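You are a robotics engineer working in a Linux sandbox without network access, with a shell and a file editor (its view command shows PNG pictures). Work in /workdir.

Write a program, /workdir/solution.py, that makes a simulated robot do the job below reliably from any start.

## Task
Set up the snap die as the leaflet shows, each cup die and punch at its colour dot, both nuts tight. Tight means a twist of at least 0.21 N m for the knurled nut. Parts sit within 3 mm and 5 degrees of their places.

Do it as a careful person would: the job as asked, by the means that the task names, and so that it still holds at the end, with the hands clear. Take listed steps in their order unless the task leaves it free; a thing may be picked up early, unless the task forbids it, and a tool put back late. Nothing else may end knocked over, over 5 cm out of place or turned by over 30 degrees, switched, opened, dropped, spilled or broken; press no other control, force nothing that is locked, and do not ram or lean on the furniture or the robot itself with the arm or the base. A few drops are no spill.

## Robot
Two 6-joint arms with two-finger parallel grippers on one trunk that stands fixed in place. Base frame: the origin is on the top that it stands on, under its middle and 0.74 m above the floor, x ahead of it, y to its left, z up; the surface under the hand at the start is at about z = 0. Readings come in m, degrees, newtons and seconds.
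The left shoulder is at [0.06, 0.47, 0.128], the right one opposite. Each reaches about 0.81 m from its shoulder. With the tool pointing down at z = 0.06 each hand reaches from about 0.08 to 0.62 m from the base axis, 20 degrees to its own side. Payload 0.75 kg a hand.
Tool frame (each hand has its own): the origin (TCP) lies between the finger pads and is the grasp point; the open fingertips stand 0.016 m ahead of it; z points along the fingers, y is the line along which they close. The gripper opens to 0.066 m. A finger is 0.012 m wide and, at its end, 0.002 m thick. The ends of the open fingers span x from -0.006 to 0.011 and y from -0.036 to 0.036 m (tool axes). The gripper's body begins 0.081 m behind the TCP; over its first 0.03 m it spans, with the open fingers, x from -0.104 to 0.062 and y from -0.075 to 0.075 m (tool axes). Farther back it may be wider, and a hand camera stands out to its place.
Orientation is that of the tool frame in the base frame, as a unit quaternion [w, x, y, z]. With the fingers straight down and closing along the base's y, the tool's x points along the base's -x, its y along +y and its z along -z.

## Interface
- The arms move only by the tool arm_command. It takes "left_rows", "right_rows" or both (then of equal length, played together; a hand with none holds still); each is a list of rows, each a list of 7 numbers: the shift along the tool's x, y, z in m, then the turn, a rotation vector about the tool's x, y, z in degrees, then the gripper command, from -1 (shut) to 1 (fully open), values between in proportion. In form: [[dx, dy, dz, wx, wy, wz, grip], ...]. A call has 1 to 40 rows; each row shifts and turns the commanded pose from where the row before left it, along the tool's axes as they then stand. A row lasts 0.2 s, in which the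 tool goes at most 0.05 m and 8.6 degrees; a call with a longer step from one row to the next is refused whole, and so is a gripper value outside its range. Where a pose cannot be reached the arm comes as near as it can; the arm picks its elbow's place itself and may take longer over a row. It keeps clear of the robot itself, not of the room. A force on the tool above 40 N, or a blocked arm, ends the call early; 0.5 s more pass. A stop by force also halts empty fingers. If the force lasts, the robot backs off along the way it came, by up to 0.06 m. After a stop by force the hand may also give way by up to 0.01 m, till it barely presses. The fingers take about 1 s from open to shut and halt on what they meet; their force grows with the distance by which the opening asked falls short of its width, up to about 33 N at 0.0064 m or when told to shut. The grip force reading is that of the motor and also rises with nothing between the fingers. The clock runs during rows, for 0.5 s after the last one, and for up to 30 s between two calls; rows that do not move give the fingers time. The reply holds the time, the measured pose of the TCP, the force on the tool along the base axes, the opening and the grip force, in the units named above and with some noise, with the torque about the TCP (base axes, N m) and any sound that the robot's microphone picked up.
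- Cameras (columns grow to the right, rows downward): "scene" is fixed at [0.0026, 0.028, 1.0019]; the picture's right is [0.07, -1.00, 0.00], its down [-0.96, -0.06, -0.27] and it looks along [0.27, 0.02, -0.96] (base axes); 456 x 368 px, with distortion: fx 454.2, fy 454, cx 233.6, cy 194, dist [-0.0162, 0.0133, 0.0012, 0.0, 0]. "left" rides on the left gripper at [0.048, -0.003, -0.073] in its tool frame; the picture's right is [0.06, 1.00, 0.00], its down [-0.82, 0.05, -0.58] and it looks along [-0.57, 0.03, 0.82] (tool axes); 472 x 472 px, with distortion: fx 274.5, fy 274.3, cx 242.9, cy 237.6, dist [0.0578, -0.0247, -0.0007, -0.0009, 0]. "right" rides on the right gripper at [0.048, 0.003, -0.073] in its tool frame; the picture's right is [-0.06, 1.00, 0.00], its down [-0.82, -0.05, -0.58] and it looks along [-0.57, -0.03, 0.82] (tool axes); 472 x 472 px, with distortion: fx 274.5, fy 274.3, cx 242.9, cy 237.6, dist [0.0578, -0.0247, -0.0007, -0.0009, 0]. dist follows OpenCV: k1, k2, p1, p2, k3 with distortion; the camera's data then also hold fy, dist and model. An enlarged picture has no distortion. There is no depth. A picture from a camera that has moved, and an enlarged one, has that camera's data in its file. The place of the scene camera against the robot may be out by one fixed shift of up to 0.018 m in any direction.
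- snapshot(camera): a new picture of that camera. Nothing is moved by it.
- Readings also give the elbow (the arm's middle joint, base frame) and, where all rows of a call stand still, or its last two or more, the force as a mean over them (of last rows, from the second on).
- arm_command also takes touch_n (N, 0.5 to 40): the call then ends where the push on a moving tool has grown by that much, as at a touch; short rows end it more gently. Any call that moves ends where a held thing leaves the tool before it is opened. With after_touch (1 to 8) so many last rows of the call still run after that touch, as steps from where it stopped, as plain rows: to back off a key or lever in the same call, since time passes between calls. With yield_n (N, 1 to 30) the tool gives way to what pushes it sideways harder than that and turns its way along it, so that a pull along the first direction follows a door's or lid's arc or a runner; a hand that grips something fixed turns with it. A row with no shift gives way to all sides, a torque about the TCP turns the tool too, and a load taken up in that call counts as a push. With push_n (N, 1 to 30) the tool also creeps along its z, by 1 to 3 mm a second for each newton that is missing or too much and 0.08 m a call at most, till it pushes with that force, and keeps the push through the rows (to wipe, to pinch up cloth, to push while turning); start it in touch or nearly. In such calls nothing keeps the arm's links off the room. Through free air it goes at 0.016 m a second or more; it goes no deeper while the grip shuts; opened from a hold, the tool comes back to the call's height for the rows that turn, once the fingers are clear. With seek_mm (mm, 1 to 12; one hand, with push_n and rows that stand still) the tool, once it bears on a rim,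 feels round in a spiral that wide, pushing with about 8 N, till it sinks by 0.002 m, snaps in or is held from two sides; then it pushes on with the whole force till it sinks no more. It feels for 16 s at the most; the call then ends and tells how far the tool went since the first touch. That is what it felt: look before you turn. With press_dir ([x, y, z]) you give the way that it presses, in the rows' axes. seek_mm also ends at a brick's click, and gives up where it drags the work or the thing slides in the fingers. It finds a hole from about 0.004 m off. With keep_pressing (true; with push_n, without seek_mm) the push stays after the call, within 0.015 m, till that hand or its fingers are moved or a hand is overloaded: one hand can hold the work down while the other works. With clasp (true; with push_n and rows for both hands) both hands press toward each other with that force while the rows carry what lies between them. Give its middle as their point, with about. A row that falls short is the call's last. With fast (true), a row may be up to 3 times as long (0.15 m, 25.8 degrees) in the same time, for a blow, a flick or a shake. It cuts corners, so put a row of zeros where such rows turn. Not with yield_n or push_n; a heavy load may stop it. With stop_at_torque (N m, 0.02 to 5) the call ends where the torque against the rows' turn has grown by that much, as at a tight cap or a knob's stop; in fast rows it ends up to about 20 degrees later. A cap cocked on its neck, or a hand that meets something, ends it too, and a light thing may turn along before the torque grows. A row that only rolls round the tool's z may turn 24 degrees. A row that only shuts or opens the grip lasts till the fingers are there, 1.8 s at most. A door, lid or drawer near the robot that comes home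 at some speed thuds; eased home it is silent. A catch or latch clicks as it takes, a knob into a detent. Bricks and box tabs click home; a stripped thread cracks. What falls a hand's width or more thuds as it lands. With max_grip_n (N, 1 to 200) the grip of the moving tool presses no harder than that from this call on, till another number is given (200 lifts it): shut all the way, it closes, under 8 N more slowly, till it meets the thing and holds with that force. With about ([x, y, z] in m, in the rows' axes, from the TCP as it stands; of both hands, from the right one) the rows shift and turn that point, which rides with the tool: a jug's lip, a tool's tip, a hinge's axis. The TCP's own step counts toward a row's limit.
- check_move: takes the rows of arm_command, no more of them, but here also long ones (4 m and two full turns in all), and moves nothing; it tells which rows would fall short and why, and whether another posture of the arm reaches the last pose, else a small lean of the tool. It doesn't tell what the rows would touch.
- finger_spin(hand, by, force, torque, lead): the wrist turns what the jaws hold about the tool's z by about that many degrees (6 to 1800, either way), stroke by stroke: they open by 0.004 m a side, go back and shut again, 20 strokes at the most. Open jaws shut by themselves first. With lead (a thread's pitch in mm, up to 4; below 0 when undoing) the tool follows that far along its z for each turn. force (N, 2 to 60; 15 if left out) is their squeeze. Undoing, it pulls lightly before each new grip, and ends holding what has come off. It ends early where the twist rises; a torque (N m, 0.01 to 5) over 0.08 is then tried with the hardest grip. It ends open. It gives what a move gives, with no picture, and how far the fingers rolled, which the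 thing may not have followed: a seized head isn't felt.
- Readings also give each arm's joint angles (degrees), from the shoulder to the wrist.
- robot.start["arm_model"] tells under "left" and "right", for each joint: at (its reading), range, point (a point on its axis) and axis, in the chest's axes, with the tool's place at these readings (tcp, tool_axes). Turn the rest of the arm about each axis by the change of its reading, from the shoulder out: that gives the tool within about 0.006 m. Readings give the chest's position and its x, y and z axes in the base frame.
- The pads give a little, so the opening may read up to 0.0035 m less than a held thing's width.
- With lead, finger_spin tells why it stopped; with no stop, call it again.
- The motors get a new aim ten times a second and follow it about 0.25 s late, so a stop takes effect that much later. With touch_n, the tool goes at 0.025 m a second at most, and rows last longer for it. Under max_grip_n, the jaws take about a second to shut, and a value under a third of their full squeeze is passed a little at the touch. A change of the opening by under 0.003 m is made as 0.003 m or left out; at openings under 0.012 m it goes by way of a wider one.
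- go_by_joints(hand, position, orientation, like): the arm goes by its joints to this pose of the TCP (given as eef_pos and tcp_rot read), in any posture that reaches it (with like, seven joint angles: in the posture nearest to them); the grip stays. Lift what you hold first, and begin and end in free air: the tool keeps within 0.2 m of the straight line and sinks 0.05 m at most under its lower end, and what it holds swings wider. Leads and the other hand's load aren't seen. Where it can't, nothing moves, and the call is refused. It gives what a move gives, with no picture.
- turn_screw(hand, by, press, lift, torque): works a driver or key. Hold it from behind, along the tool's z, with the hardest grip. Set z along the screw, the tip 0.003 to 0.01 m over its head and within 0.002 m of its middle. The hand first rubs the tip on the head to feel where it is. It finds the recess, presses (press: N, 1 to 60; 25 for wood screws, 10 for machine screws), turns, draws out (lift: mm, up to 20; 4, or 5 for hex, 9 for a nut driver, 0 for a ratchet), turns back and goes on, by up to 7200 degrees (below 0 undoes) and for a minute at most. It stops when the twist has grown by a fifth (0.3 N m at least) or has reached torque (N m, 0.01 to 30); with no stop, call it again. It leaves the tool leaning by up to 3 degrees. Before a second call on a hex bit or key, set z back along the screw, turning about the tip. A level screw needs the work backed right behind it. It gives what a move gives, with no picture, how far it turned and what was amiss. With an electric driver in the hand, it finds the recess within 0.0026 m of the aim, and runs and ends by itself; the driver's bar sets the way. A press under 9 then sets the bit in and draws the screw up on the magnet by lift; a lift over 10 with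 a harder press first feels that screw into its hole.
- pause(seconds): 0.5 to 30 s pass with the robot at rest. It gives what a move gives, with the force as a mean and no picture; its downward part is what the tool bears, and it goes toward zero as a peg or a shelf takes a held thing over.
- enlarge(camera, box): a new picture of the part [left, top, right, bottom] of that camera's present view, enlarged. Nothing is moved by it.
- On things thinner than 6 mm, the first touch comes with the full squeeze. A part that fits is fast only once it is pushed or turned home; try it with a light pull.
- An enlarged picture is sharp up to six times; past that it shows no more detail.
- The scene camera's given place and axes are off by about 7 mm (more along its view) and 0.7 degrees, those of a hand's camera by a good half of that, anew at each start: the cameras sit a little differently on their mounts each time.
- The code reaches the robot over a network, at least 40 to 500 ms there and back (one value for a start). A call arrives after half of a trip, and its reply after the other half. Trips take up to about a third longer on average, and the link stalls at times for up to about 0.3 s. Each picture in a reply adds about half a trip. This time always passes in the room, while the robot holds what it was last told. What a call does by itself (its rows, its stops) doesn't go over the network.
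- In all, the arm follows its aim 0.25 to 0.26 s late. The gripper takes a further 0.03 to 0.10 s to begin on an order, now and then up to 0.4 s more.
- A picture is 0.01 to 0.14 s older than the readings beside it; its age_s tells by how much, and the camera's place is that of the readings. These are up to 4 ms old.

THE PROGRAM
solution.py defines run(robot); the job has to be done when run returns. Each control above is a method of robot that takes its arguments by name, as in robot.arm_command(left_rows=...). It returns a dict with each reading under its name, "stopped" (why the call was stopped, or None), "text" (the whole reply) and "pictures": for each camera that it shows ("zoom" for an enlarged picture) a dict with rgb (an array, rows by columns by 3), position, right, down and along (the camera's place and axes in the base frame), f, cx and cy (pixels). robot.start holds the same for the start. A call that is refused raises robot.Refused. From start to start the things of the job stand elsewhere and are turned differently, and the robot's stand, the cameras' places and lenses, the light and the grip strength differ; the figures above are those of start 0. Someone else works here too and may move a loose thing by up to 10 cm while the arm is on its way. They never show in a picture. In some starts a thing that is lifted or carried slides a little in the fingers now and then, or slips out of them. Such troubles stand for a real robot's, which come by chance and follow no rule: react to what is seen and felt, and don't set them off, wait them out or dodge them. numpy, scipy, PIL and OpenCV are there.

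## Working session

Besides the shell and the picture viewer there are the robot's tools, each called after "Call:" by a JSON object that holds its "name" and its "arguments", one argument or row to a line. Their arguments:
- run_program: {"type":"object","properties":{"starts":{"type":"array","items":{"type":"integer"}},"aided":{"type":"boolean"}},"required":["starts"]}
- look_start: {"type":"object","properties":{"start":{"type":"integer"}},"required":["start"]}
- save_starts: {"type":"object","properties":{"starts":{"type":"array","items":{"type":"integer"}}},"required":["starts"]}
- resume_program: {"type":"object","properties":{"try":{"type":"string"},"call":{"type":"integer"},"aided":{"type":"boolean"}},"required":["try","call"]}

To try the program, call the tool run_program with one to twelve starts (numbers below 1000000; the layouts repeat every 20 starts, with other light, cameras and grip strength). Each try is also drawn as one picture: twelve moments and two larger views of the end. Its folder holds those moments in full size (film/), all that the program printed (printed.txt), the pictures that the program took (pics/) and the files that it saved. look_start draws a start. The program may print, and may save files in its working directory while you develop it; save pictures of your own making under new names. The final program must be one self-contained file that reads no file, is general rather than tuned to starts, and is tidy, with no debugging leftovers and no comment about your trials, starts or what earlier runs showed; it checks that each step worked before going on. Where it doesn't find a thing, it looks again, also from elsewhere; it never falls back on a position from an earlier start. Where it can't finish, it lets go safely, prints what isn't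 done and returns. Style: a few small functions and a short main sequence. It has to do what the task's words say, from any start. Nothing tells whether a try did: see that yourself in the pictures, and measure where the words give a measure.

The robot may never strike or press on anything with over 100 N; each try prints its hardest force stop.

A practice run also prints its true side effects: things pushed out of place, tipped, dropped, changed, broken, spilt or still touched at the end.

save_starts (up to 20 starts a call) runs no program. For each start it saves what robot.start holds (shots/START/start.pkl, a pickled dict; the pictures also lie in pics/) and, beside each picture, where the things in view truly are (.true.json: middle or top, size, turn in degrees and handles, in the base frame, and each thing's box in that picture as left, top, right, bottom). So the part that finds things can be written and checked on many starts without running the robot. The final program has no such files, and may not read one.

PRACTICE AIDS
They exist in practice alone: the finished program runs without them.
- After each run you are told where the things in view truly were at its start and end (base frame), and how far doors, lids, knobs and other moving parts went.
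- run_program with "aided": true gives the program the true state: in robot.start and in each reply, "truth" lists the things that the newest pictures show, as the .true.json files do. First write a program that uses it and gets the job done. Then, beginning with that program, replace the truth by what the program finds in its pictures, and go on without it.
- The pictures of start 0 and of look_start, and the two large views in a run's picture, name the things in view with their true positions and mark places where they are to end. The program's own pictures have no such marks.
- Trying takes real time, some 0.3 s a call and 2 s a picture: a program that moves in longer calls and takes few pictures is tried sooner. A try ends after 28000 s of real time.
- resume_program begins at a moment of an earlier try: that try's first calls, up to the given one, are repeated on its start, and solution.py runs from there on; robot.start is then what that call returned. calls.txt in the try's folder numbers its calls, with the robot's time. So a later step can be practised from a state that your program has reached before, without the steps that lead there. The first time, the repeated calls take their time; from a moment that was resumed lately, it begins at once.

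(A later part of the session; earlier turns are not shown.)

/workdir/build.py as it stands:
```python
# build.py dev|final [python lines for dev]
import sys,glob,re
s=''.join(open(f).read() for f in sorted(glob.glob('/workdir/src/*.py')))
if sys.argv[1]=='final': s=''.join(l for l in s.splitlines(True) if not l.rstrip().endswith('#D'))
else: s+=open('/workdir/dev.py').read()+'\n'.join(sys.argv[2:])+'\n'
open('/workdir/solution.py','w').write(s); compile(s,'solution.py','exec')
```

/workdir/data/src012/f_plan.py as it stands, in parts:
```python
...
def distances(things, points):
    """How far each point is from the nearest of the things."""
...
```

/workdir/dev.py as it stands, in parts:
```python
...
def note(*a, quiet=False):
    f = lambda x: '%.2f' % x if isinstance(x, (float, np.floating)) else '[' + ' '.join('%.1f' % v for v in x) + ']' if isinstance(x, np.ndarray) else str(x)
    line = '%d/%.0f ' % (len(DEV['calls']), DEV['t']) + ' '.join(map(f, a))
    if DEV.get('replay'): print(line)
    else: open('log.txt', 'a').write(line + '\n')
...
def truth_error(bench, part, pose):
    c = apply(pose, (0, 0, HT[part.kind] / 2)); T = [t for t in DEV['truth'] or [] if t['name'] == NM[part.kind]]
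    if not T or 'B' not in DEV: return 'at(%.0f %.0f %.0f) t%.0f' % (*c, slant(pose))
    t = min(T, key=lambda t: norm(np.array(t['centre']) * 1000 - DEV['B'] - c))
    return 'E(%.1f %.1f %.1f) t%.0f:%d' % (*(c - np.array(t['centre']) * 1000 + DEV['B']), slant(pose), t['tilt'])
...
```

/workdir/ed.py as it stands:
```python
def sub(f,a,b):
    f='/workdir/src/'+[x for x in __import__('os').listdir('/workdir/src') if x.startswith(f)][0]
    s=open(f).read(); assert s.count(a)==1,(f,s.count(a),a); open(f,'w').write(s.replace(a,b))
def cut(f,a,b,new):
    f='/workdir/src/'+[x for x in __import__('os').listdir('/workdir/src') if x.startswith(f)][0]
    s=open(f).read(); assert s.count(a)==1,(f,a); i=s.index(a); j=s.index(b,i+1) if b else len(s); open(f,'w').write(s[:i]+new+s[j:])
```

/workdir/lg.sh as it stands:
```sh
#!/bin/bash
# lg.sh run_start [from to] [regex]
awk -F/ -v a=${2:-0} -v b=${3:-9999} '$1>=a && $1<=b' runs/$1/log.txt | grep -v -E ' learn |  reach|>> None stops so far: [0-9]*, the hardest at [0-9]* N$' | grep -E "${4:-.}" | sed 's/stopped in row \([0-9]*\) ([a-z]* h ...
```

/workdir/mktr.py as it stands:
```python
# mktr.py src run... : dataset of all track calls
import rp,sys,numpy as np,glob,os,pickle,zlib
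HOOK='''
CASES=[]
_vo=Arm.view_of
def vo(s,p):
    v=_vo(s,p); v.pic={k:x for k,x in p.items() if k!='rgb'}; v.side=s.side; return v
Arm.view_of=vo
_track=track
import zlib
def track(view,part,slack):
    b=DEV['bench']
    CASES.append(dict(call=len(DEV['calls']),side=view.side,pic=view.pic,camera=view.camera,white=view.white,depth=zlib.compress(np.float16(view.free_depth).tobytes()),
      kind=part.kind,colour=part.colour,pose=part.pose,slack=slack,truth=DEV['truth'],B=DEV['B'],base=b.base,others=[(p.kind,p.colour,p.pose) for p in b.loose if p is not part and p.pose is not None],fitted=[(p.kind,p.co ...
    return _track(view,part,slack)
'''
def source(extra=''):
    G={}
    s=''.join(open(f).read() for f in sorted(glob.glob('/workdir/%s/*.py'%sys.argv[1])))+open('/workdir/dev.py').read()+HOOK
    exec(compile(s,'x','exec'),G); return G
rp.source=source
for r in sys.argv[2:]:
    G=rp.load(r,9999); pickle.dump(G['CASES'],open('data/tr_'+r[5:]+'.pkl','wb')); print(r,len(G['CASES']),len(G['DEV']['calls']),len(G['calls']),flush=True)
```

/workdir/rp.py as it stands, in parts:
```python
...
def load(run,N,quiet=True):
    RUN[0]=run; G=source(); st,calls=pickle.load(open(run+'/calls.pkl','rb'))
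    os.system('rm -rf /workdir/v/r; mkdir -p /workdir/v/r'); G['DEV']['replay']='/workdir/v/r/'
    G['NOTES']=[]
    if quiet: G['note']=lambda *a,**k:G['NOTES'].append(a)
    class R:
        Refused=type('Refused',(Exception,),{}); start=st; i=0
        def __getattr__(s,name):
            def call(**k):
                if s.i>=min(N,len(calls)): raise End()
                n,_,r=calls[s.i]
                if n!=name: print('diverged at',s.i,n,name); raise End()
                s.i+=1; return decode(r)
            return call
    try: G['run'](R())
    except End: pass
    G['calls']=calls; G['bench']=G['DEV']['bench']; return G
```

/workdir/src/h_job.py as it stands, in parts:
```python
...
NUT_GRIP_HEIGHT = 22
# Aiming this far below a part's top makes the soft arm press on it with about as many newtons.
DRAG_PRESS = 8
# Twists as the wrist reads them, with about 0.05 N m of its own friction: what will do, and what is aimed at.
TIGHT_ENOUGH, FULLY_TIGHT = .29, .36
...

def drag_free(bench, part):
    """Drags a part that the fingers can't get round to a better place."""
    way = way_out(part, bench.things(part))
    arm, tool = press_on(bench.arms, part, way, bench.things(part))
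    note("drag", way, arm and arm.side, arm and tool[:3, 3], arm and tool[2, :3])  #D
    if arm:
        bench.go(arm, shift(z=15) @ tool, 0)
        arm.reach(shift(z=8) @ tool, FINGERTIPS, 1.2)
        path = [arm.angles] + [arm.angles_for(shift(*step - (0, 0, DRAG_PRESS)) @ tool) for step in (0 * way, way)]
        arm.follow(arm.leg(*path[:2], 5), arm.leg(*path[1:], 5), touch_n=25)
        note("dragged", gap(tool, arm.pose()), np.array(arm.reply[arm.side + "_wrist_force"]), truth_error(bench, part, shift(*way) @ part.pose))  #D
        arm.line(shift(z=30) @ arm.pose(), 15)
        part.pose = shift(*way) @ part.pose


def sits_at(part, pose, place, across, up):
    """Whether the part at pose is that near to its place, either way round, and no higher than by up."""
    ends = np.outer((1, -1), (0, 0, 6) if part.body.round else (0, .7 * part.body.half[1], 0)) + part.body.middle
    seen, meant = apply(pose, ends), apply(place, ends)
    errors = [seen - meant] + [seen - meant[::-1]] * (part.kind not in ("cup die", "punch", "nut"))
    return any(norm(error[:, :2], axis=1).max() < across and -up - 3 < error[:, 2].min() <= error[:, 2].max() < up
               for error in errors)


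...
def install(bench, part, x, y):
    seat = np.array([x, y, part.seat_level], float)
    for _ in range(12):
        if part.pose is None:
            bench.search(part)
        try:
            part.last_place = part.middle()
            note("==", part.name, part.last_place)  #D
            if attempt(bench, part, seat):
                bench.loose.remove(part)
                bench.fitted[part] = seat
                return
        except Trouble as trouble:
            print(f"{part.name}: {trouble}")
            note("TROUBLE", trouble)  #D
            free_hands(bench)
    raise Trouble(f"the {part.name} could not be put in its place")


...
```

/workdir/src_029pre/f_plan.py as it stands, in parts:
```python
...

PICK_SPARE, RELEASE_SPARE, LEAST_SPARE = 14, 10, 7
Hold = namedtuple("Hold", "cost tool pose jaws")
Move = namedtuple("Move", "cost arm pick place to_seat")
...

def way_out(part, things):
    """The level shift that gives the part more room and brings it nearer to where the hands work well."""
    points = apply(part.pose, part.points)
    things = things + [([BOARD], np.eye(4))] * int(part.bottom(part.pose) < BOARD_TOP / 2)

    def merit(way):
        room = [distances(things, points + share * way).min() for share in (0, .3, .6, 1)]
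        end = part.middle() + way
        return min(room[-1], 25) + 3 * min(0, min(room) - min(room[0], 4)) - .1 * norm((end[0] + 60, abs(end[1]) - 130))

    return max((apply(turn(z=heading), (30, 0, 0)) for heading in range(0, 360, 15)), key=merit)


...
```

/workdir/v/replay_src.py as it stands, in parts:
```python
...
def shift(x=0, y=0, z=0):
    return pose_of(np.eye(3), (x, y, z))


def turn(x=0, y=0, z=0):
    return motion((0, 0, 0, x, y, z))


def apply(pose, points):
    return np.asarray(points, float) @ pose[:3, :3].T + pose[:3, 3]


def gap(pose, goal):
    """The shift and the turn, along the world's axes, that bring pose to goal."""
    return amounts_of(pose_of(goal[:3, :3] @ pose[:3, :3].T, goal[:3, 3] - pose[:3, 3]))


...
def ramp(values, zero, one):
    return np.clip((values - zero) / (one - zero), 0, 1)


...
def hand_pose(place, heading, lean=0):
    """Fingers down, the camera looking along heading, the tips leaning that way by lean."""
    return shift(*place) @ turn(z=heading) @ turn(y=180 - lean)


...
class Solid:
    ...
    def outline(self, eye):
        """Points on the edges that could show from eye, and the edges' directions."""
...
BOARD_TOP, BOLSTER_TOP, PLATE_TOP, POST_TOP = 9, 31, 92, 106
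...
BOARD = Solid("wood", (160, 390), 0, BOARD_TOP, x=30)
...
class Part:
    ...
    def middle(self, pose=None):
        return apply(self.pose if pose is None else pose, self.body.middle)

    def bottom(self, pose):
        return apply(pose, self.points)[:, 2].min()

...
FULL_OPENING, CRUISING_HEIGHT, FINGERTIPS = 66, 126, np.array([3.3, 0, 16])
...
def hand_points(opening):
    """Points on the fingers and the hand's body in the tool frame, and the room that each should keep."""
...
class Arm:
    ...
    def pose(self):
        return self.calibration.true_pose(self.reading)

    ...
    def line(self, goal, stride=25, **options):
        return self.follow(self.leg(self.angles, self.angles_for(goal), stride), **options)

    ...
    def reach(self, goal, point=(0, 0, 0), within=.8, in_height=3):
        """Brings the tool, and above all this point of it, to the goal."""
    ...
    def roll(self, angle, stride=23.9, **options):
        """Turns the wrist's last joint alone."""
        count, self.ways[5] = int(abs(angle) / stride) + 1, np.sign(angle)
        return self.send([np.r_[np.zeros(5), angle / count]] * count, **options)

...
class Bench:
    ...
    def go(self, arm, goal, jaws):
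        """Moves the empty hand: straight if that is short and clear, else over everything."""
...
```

```bash
cd /workdir && tail -n +42 runs/031_start128/calls.txt | head -4 | cut -c1-150; grep -n -E "^ *(27[4-8]) " runs/031_start128/calls.txt | cut -c1-150; wc -l runs/031_start128/calls.txt; W=150 ./lg.sh 031_start128 44 49 '.'
```

```text
42 115.7 s snapshot
43 151.4 s arm_command
44 157.4 s arm_command
45 157.6 s snapshot
274:274 947.4 s arm_command
275:275 947.6 s snapshot
276:276 972.1 s arm_command
277:277 977.5 s arm_command
278:278 980.0 s arm_command
304 runs/031_start128/calls.txt
44/947 ways [42.1 66.0 67.0] [39.0 63.6 66.0] [35.3 72.0 73.0] [34.5 71.1 72.7]
44/947 inspect 0.77 0.67 E(0.2 0.2 -0.2) t90:180
44/947 drag [15.0 -26.0 0] right [54.5 -18.8 38.8] [0 0 -1.0]
48/984 dragged [13.3 -21.6 0.1 0.7 -0.5 0] [3.3 8.2 3.1] E(13.2 -22.7 -0.2) t90:180
49/985 TROUBLE the fingers could not get at it
49/985 == edge guide [66.2 -44.7 15.8]
```

```bash
cd /workdir && cat > solution.py <<'E'
import numpy as np
def run(robot):
    def show(tag,r):
        T=r.get('truth'); T=(T['things'] if isinstance(T,dict) else T) or []
        print(tag,np.round(np.array(r['right_eef_pos'])*1000,1),r['right_wrist_force'],r['stopped'],[(t['centre'],t['yaw']) for t in T if t['name']=='edge guide'])
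    show('0',robot.snapshot(camera='right'))
    from scipy.spatial.transform import Rotation as R
    A=R.from_quat(np.roll(robot.start['right_tcp_rot'],-1)).as_matrix()
    def rows(v,n): return [[*map(float,A.T@np.array(v)/1000/n),0,0,0,-1]]*n
    show('down',robot.arm_command(right_rows=rows((0,0,-8),3)))
    for p in (6,12,20):
        show('press',robot.arm_command(right_rows=rows((0,0,0),6),push_n=p))
        show('drag%d'%p,robot.arm_command(right_rows=rows((0,-10,0),5),push_n=p)); show('  ',robot.snapshot(camera='right'))
E
```

```text
(no output)
```

Call:
{"name": "resume_program", "arguments": {
  "try": "031_start128",
  "call": 278,
  "aided": true
}}

```text
start 128: the program crashed; ended at 980 s after 1 calls; force stops 0; side effects: none; picture: runs/032_start128/film.png
truly, at the start (base frame, m): cup die middle [0.178, 0.252, 0.013], turned 93.0 degrees; snap punch middle [0.419, -0.327, 0.034], turned -112.0 degrees; cup die middle [0.146, 0.168, 0.013], turned 52.0 degrees; snap punch middle [0.384, -0.116, 0.034], turned -166.0 degrees; cup die middle [0.282, 0.366, 0.022], turned 156.0 degrees; snap punch middle [0.347, -0.291, 0.034], turned 128.0 degrees; die spring middle [0.342, 0.332, 0.032], turned -77.0 degrees; die spring middle [0.34, 0.276, 0.032], turned 155.0 degrees; edge guide middle [0.169, -0.008, 0.007], turned -88.0 degrees; punch plate middle [0.464, -0.051, 0.024], turned 88.0 degrees; knurled nut middle [0.212, -0.17, 0.016], turned -23.0 degrees; die bolster middle [0.315, 0.005, 0.057], turned -90.0 degrees; snap die kit board middle [0.345, 0.005, 0.025], turned -90.0 degrees; snap die leaflet middle [0.623, 0.034, 0.133], turned -90.0 degrees
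truly, at the end (base frame, m): cup die middle [0.307, 0.039, 0.033], turned 95.0 degrees; snap punch middle [0.419, -0.327, 0.034], turned -112.0 degrees; cup die middle [0.307, 0.005, 0.033], turned 125.0 degrees; snap punch middle [0.384, -0.116, 0.034], turned -166.0 degrees; cup die middle [0.307, -0.029, 0.033], turned -135.0 degrees; snap punch middle [0.347, -0.291, 0.034], turned 128.0 degrees; die spring middle [0.342, 0.332, 0.032], turned -77.0 degrees; die spring middle [0.34, 0.276, 0.032], turned 155.0 degrees; edge guide middle [0.366, -0.014, 0.016], turned 90.0 degrees; punch plate middle [0.465, -0.051, 0.024], turned 88.0 degrees; knurled nut middle [0.212, -0.17, 0.016], turned -23.0 degrees; snap die kit board middle [0.345, 0.005, 0.025], turned -90.0 degrees; die bolster middle [0.315, 0.005, 0.057], turned -90.0 degrees; snap die leaflet middle [0.623, 0.034, 0.133], turned -90.0 degrees
Traceback (most recent call last):
  File "solution.py", line 6, in run
    show('0',robot.snapshot(camera='right'))
    ~~~~^^^^^^^^^^^^^^^^^^^^^^^^^^^^^^^^^^^^
  File "solution.py", line 5, in show
    print(tag,np.round(np.array(r['right_eef_pos'])*1000,1),r['right_wrist_force'],r['stopped'],[(t['centre'],t['yaw']) for t in T if t['name']=='edge guide'])
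                                ~^^^^^^^^^^^^^^^^^
KeyError: 'right_eef_pos'
```

```bash
cd /workdir && sed -i "s/np.round(np.array(r\['right_eef_pos'\])\*1000,1),r\['right_wrist_force'\],r\['stopped'\]/np.round(np.array(r.get('right_eef_pos',0))*1000,1),r.get('right_wrist_force'),r['stopped']/" solution.py
```

```text
(no output)
```

Call:
{"name": "resume_program", "arguments": {
  "try": "031_start128",
  "call": 278,
  "aided": true
}}

```text
start 128: the program ran to its end; ended at 993 s after 11 calls; force stops 0; side effects: die guide is still touched; die bolster is still touched; picture: runs/033_start128/film.png
truly, at the start (base frame, m): cup die middle [0.178, 0.252, 0.013], turned 93.0 degrees; snap punch middle [0.419, -0.327, 0.034], turned -112.0 degrees; cup die middle [0.146, 0.168, 0.013], turned 52.0 degrees; snap punch middle [0.384, -0.116, 0.034], turned -166.0 degrees; cup die middle [0.282, 0.366, 0.022], turned 156.0 degrees; snap punch middle [0.347, -0.291, 0.034], turned 128.0 degrees; die spring middle [0.342, 0.332, 0.032], turned -77.0 degrees; die spring middle [0.34, 0.276, 0.032], turned 155.0 degrees; edge guide middle [0.169, -0.008, 0.007], turned -88.0 degrees; punch plate middle [0.464, -0.051, 0.024], turned 88.0 degrees; knurled nut middle [0.212, -0.17, 0.016], turned -23.0 degrees; die bolster middle [0.315, 0.005, 0.057], turned -90.0 degrees; snap die kit board middle [0.345, 0.005, 0.025], turned -90.0 degrees; snap die leaflet middle [0.623, 0.034, 0.133], turned -90.0 degrees
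truly, at the end (base frame, m): cup die middle [0.307, 0.039, 0.033], turned 95.0 degrees; snap punch middle [0.419, -0.327, 0.034], turned -112.0 degrees; cup die middle [0.307, 0.005, 0.033], turned 125.0 degrees; snap punch middle [0.384, -0.116, 0.034], turned -166.0 degrees; cup die middle [0.307, -0.029, 0.033], turned -135.0 degrees; snap punch middle [0.347, -0.291, 0.034], turned 128.0 degrees; die spring middle [0.342, 0.332, 0.032], turned -77.0 degrees; die spring middle [0.34, 0.276, 0.032], turned 155.0 degrees; edge guide middle [0.366, -0.015, 0.016], turned 90.0 degrees; punch plate middle [0.465, -0.051, 0.024], turned 88.0 degrees; knurled nut middle [0.212, -0.17, 0.016], turned -23.0 degrees; snap die kit board middle [0.345, 0.005, 0.025], turned -90.0 degrees; die bolster middle [0.315, 0.005, 0.057], turned -90.0 degrees; snap die leaflet middle [0.623, 0.034, 0.133], turned -90.0 degrees
0 0 None None [([0.366, -0.014, 0.016], 90.0)]
down [372.7 -14.9  35.4] [1.8, 2.3, 8.6] None [([0.366, -0.014, 0.016], 90.0)]
press [372.7 -14.8  35.4] [-1.5, -3.7, 8.8] None [([0.366, -0.014, 0.016], 90.0)]
drag6 [369.7 -18.2  35.4] [6.3, 12.1, 9.3] None [([0.366, -0.015, 0.016], 90.0)]
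   0 None None [([0.366, -0.015, 0.016], 90.0)]
press [369.8 -18.3  35.4] [3.0, 7.6, 13.1] None [([0.366, -0.015, 0.016], 90.0)]
drag12 [368.4 -24.4  35.4] [4.1, 12.3, 12.3] None [([0.366, -0.015, 0.016], 90.0)]
   0 None None [([0.366, -0.015, 0.016], 90.0)]
press [368.6 -24.6  35.4] [-0.4, 6.1, 20.6] None [([0.366, -0.015, 0.016], 90.0)]
drag20 [368.2 -27.5  35.6] [3.4, 16.3, 18.3] None [([0.366, -0.015, 0.016], 90.0)]
   0 None None [([0.366, -0.015, 0.016], 90.0)]
```

```bash
cd /workdir && ls runs/033_start128 runs/033_start128/pics | head -30; python -c "
import cv2,glob,numpy as np
f=sorted(glob.glob('runs/033_start128/pics/*right.png')); ims=[cv2.imread(x)[::-1,::-1][100:400,90:390] for x in f[-4:]]
cv2.imwrite('v/a.png',np.hstack(ims))"
```

```text
runs/033_start128:
calls.txt
film
film.png
pics
printed.txt
solution.py

runs/033_start128/pics:
326_right.json
326_right.png
330_right.json
330_right.png
333_right.json
333_right.png
336_right.json
336_right.png
```

View /workdir/v/a.png

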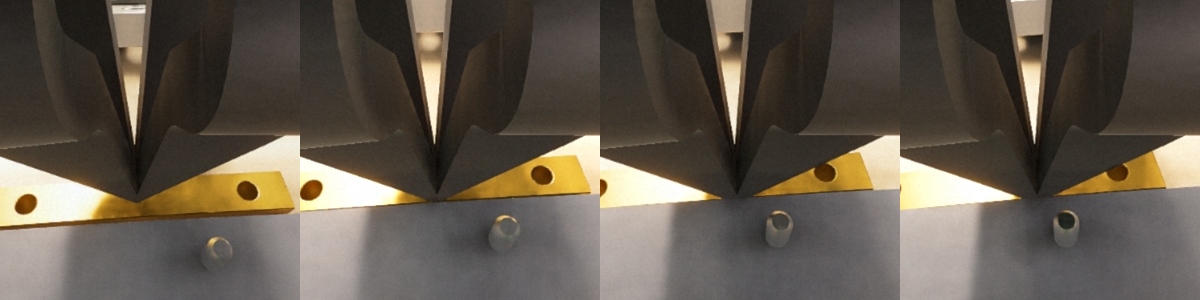

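```bash
cd /workdir && python - <<'E'
from ed import *
s=open('src/f_plan.py').read()
i=s.index('def way_out(')
s=s[:i]+'''def ways_out(part, things):
    """Level shifts of the part; first those that give it more room and bring it to where the hands work well."""
    points = apply(part.pose, part.points)
    things = things + [([BOARD], np.eye(4))] * int(part.bottom(part.pose) < BOARD_TOP / 2)

    def merit(way):
        room = [distances(things, points + share * way).min() for share in (0, .3, .6, 1)]
        end = part.middle() + way
        return min(room[-1], 25) + 3 * min(0, min(room) - min(room[0], 4)) - .1 * norm((end[0] + 60, abs(end[1]) - 130))

    return sorted((apply(turn(z=heading), (PUSH, 0, 0)) for heading in range(0, 360, 15)), key=merit, reverse=True)


def push_from(arms, part, way, things):
    """An arm and the two poses between which its shut fingers can push the part that way, if there are any."""
    outline, (points, room), options = apply(part.pose, part.points), hand_points(0), []
    things, ahead = things + [([BOARD], np.eye(4))], way / norm(way)
    rear = outline[outline @ ahead < (outline @ ahead).min() + 5].mean(0)
    rear[2] = part.bottom(part.pose) + 5
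    for arm, heading, lean, back in product(arms, range(0, 360, 30), (0, 25), (18, 30)):
        start = hand_pose(rear - back * ahead, heading, lean) @ shift(*-FINGERTIPS)
        path = [shift(*step) @ start for step in ((0, 0, 30), (0, 0, 0), way / 2, way + (back - 10) * ahead)]
        strain = max(map(arm.strain, path))
        if strain < np.inf:
            clouds = np.array([apply(pose, points) for pose in path])
            clear = min((distances(things, clouds) - room).min(), distances([(part.solids, part.pose)], clouds[:2]).min())
            options += [(strain + lean / 25 + back / 30 + 3 * ramp(clear, 5, 0), arm, path[1], path[3])] * int(clear > 0)
    return min(options, key=lambda option: option[0])[1:] if options else None


'''
s=s.replace('PICK_SPARE, RELEASE_SPARE, LEAST_SPARE = 14, 10, 7\n','PICK_SPARE, RELEASE_SPARE, LEAST_SPARE, PUSH = 14, 10, 7, 25\n')
open('src/f_plan.py','w').write(s)
cut('h','def drag_free(','def sits_at','''def push_free(bench, part):
    """Pushes a part that the fingers can't get round to a better place."""
    things = bench.things(part)
    pushes = filter(None, (push_from(bench.arms, part, way, things) for way in ways_out(part, things)[:12]))
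    for arm, start, end in islice(pushes, 1):
        note("push", arm.side, start[:3, 3], start[2, :3], end[:3, 3] - start[:3, 3])  #D
        bench.go(arm, shift(z=30) @ start, 0)
        arm.reach(shift(z=20) @ start, FINGERTIPS, 1.2)
        if arm.line(start, 6, touch_n=15):
            arm.line(end, 6, touch_n=20)
            part.pose = shift(*gap(start, arm.pose())[:2] / 2) @ part.pose
        note("pushed", gap(start, arm.pose()), np.array(arm.reply[arm.side + "_wrist_force"]), truth_error(bench, part, part.pose))  #D
        arm.line(shift(*gap(end, start)[:2] / 5, 30) @ arm.pose(), 15)


''')
sub('h','        drag_free(bench, part)\n','        push_free(bench, part)\n')
sub('h','# Aiming this far below a part\'s top makes the soft arm press on it with about as many newtons.\nDRAG_PRESS = 8\n','')
E
cat > t47.py <<'E'
import rp,time,numpy as np
G=rp.load('runs/031_start128',44); globals().update({k:v for k,v in G.items() if not k.startswith('__')})
p=[p for p in bench.loose if p.kind=='edge guide'][0]; th=bench.things(p); print(p.middle())
for w in ways_out(p,th)[:12]:
    t=time.time(); r=push_from(bench.arms,p,w,th); print(w,r and (r[0].side,r[1][:3,3],r[1][2,:3]),'%.1f'%(time.time()-t))
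E
sed -i "s/G=source(); st,calls/G=source(); G['DEV'].update(getattr(sys,'DEVX',{})); st,calls/" rp.py; sed -i '1a import sys; sys.DEVX=dict(only=["edge guide"])' t47.py; python t47.py
```

```text
[ 51.2 -18.8  15.8]
[ 17.7 -17.7   0. ] None 0.2
[ 12.5 -21.7   0. ] None 0.2
[17.7 17.7  0. ] None 0.2
[12.5 21.7  0. ] None 0.2
[ 21.7 -12.5   0. ] None 0.2
[21.7 12.5  0. ] None 0.2
[  6.5 -24.1   0. ] None 0.2
[24.1 -6.5  0. ] None 0.2
[24.1  6.5  0. ] None 0.2
[25.  0.  0.] None 0.3
[ 6.5 24.1  0. ] None 0.2
[ -0. -25.   0.] ('left', array([49.5, 47.9, 29.6]), array([-0.,  0., -1.])) 0.2
```

```bash
cd /workdir && python - <<'E'
from ed import *
sub('f','''    for arm, heading, lean, back in product(arms, range(0, 360, 30), (0, 25), (18, 30)):
        start = hand_pose(rear - back * ahead, heading, lean) @ shift(*-FINGERTIPS)
''','''    for arm, heading, lean, back, aside in product(arms, range(0, 360, 30), (0, 25), (14, 28), (0, 7, -7)):
        start = hand_pose(rear - back * ahead + np.cross(ahead, (0, 0, aside)), heading, lean) @ shift(*-FINGERTIPS)
''')
sub('f','''            options += [(strain + lean / 25 + back / 30 + 3 * ramp(clear, 5, 0), arm, path[1], path[3])] * int(clear > 0)
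''','''            cost = strain + lean / 25 + back / 30 + abs(aside) / 5 + 3 * ramp(clear, 5, 0)
            options += [(cost, arm, path[1], path[3])] * int(clear > 0)
''')
E
python t47.py
```

```text
[ 51.2 -18.8  15.8]
[ 17.7 -17.7   0. ] None 0.6
[ 12.5 -21.7   0. ] None 0.6
[17.7 17.7  0. ] None 0.6
[12.5 21.7  0. ] None 0.6
[ 21.7 -12.5   0. ] None 0.6
[21.7 12.5  0. ] None 0.6
[  6.5 -24.1   0. ] ('left', array([56. , 48.6, 29.6]), array([-0.,  0., -1.])) 0.5
[24.1 -6.5  0. ] None 0.6
[24.1  6.5  0. ] None 0.6
[25.  0.  0.] None 0.7
[ 6.5 24.1  0. ] ('right', array([ 49. , -85.6,  29.6]), array([-0.,  0., -1.])) 0.6
[ -0. -25.   0.] ('left', array([53.2, 47.2, 29.6]), array([-0.,  0., -1.])) 0.6
```

```bash
cd /workdir && python - <<'E'
from ed import *
sub('f','(outline @ ahead).min() + 5].mean(0)','(outline @ ahead).min() + 9].mean(0)')
sub('f','(14, 28), (0, 7, -7))','(16, 30), (0, 8, -8))')
E
python t47.py
```

```text
[ 51.2 -18.8  15.8]
[ 17.7 -17.7   0. ] None 0.5
[ 12.5 -21.7   0. ] ('left', array([50.6, 51.4, 29.5]), array([-0.4,  0. , -0.9])) 0.5
[17.7 17.7  0. ] None 0.6
[12.5 21.7  0. ] None 0.6
[ 21.7 -12.5   0. ] None 0.5
[21.7 12.5  0. ] None 0.6
[  6.5 -24.1   0. ] ('left', array([55.3, 49.2, 29.6]), array([-0.,  0., -1.])) 0.5
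[24.1 -6.5  0. ] None 0.6
[24.1  6.5  0. ] None 0.6
[25.  0.  0.] None 0.7
[ 6.5 24.1  0. ] ('right', array([ 51.4, -85.8,  29.6]), array([-0.,  0., -1.])) 0.6
[ -0. -25.   0.] ('left', array([54.7, 46.6, 29.6]), array([-0.,  0., -1.])) 0.5
```

```bash
cd /workdir && python build.py dev 'DEV["only"]=["edge guide"]' && sed -i 's/for _ in range(12):/for _ in range(6):/' solution.py
```

```text
(no output)
```

Call:
{"name": "resume_program", "arguments": {
  "try": "028_start128",
  "call": 229,
  "aided": true
}}

```text
start 128: the program ran to its end; ended at 1151 s after 105 calls; force stops 0; side effects: none; picture: runs/034_start128/film.png
truly, at the start (base frame, m): cup die middle [0.178, 0.252, 0.013], turned 93.0 degrees; snap punch middle [0.419, -0.327, 0.034], turned -112.0 degrees; cup die middle [0.146, 0.168, 0.013], turned 52.0 degrees; snap punch middle [0.384, -0.116, 0.034], turned -166.0 degrees; cup die middle [0.282, 0.366, 0.022], turned 156.0 degrees; snap punch middle [0.347, -0.291, 0.034], turned 128.0 degrees; die spring middle [0.342, 0.332, 0.032], turned -77.0 degrees; die spring middle [0.34, 0.276, 0.032], turned 155.0 degrees; edge guide middle [0.169, -0.008, 0.007], turned -88.0 degrees; punch plate middle [0.464, -0.051, 0.024], turned 88.0 degrees; knurled nut middle [0.212, -0.17, 0.016], turned -23.0 degrees; die bolster middle [0.315, 0.005, 0.057], turned -90.0 degrees; snap die kit board middle [0.345, 0.005, 0.025], turned -90.0 degrees; snap die leaflet middle [0.623, 0.034, 0.133], turned -90.0 degrees
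truly, at the end (base frame, m): cup die middle [0.307, 0.039, 0.033], turned 95.0 degrees; snap punch middle [0.419, -0.327, 0.034], turned -112.0 degrees; cup die middle [0.307, 0.005, 0.033], turned 125.0 degrees; snap punch middle [0.384, -0.116, 0.034], turned -166.0 degrees; cup die middle [0.307, -0.029, 0.033], turned -135.0 degrees; snap punch middle [0.347, -0.291, 0.034], turned 128.0 degrees; die spring middle [0.342, 0.332, 0.032], turned -77.0 degrees; die spring middle [0.34, 0.276, 0.032], turned 155.0 degrees; edge guide middle [0.344, 0.005, 0.038], turned 90.0 degrees; punch plate middle [0.465, -0.051, 0.024], turned 88.0 degrees; knurled nut middle [0.212, -0.17, 0.016], turned -23.0 degrees; knurled nut middle [0.292, -0.28, 0.016], turned -76.0 degrees; orange t-shirt middle [0.351, -0.518, 0.038], its own corners (two of the hem, then the upper outer ends) [[0.359, -0.598, 0.006], [0.347, -0.527, 0.005], [0.449, -0.469, 0.005], [0.275, -0.573, 0.005]], the middle of its top edge [0.375, -0.431, 0.012], 20% lying open; pressing basket middle [0.36, -0.522, 0.05], turned 0.0 degrees; die bolster middle [0.315, 0.005, 0.057], turned -90.0 degrees; snap die kit board middle [0.345, 0.005, 0.025], turned -90.0 degrees
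edge guide: the fingers could not get at it
edge guide: the fingers could not get at it
edge guide: the fingers could not get at it
Not in place: punch plate, spring, spring, red punch, yellow punch, green punch, nut, nut, red cup die, yellow cup die, green cup die.
```

```bash
cd /workdir && W=190 ./lg.sh 034_start128 0 300 '==|inspect|push|move|TROUBLE|seated|!!' | head -30
```

```text
42/913 == edge guide [50.0 -19.1 14.5]
44/948 inspect 0.70 0.54 E(0.3 0.9 -0.1) t0:180
44/948 push left [51.0 52.0 29.6] [-0.4 0 -0.9] [15.5 -26.8 0]
49/974 pushed [16.8 -25.4 2.1 -0.1 -0.1 0] [-5.0 8.8 1.8] E(6.7 0.2 -0.1) t0:180
50/976 TROUBLE the fingers could not get at it
50/976 == edge guide [59.7 -30.8 15.9]
54/994 inspect 1.00 0.94 E(-1.2 -0.2 -0.1) t0:180
54/994 push left [54.8 37.2 29.8] [0 0 -1.0] [15.5 -26.8 0]
60/1025 pushed [16.7 -25.6 5.7 0.1 -0.4 0.2] [-6.1 9.4 4.1] E(5.2 -1.0 -0.1) t0:180
61/1027 TROUBLE the fingers could not get at it
61/1027 == edge guide [60.2 -44.0 15.9]
65/1042 inspect 0.84 0.78 E(-0.9 0.4 -0.3) t0:180
65/1042 push left [55.9 23.7 29.6] [0 0 -1.0] [0 -31.0 0]
70/1071 pushed [3.4 -29.5 4.1 -0.1 -0.1 0.3] [-3.7 9.8 2.7] E(-0.2 3.7 -0.3) t0:180
71/1072 TROUBLE the fingers could not get at it
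71/1072 == edge guide [55.8 -57.3 15.7]
74/1083 inspect 0.96 0.90 E(0.6 0.3 -0.2) t0:180
74/1083 move left True 8.84 [55.8 -59.9 30.5] [-0.4 0 -0.9] [28.0 1.8 55.6] [-0.4 0 -0.9]
91/1115 seated 0.81 0.91 [0.8 -0.2 -0.9 0.2 0.6 0.2] E(-1.1 0.3 -0.3) t0:180
```

```bash
cd /workdir && pkill -f mktr.py; python - <<'E'
from ed import *
sub('f','PUSH = 14, 10, 7, 25','PUSH = 14, 10, 7, 35')
E
rm -rf src_029pre; cp -r src src_035; python build.py dev
```

```text
(no output)
```

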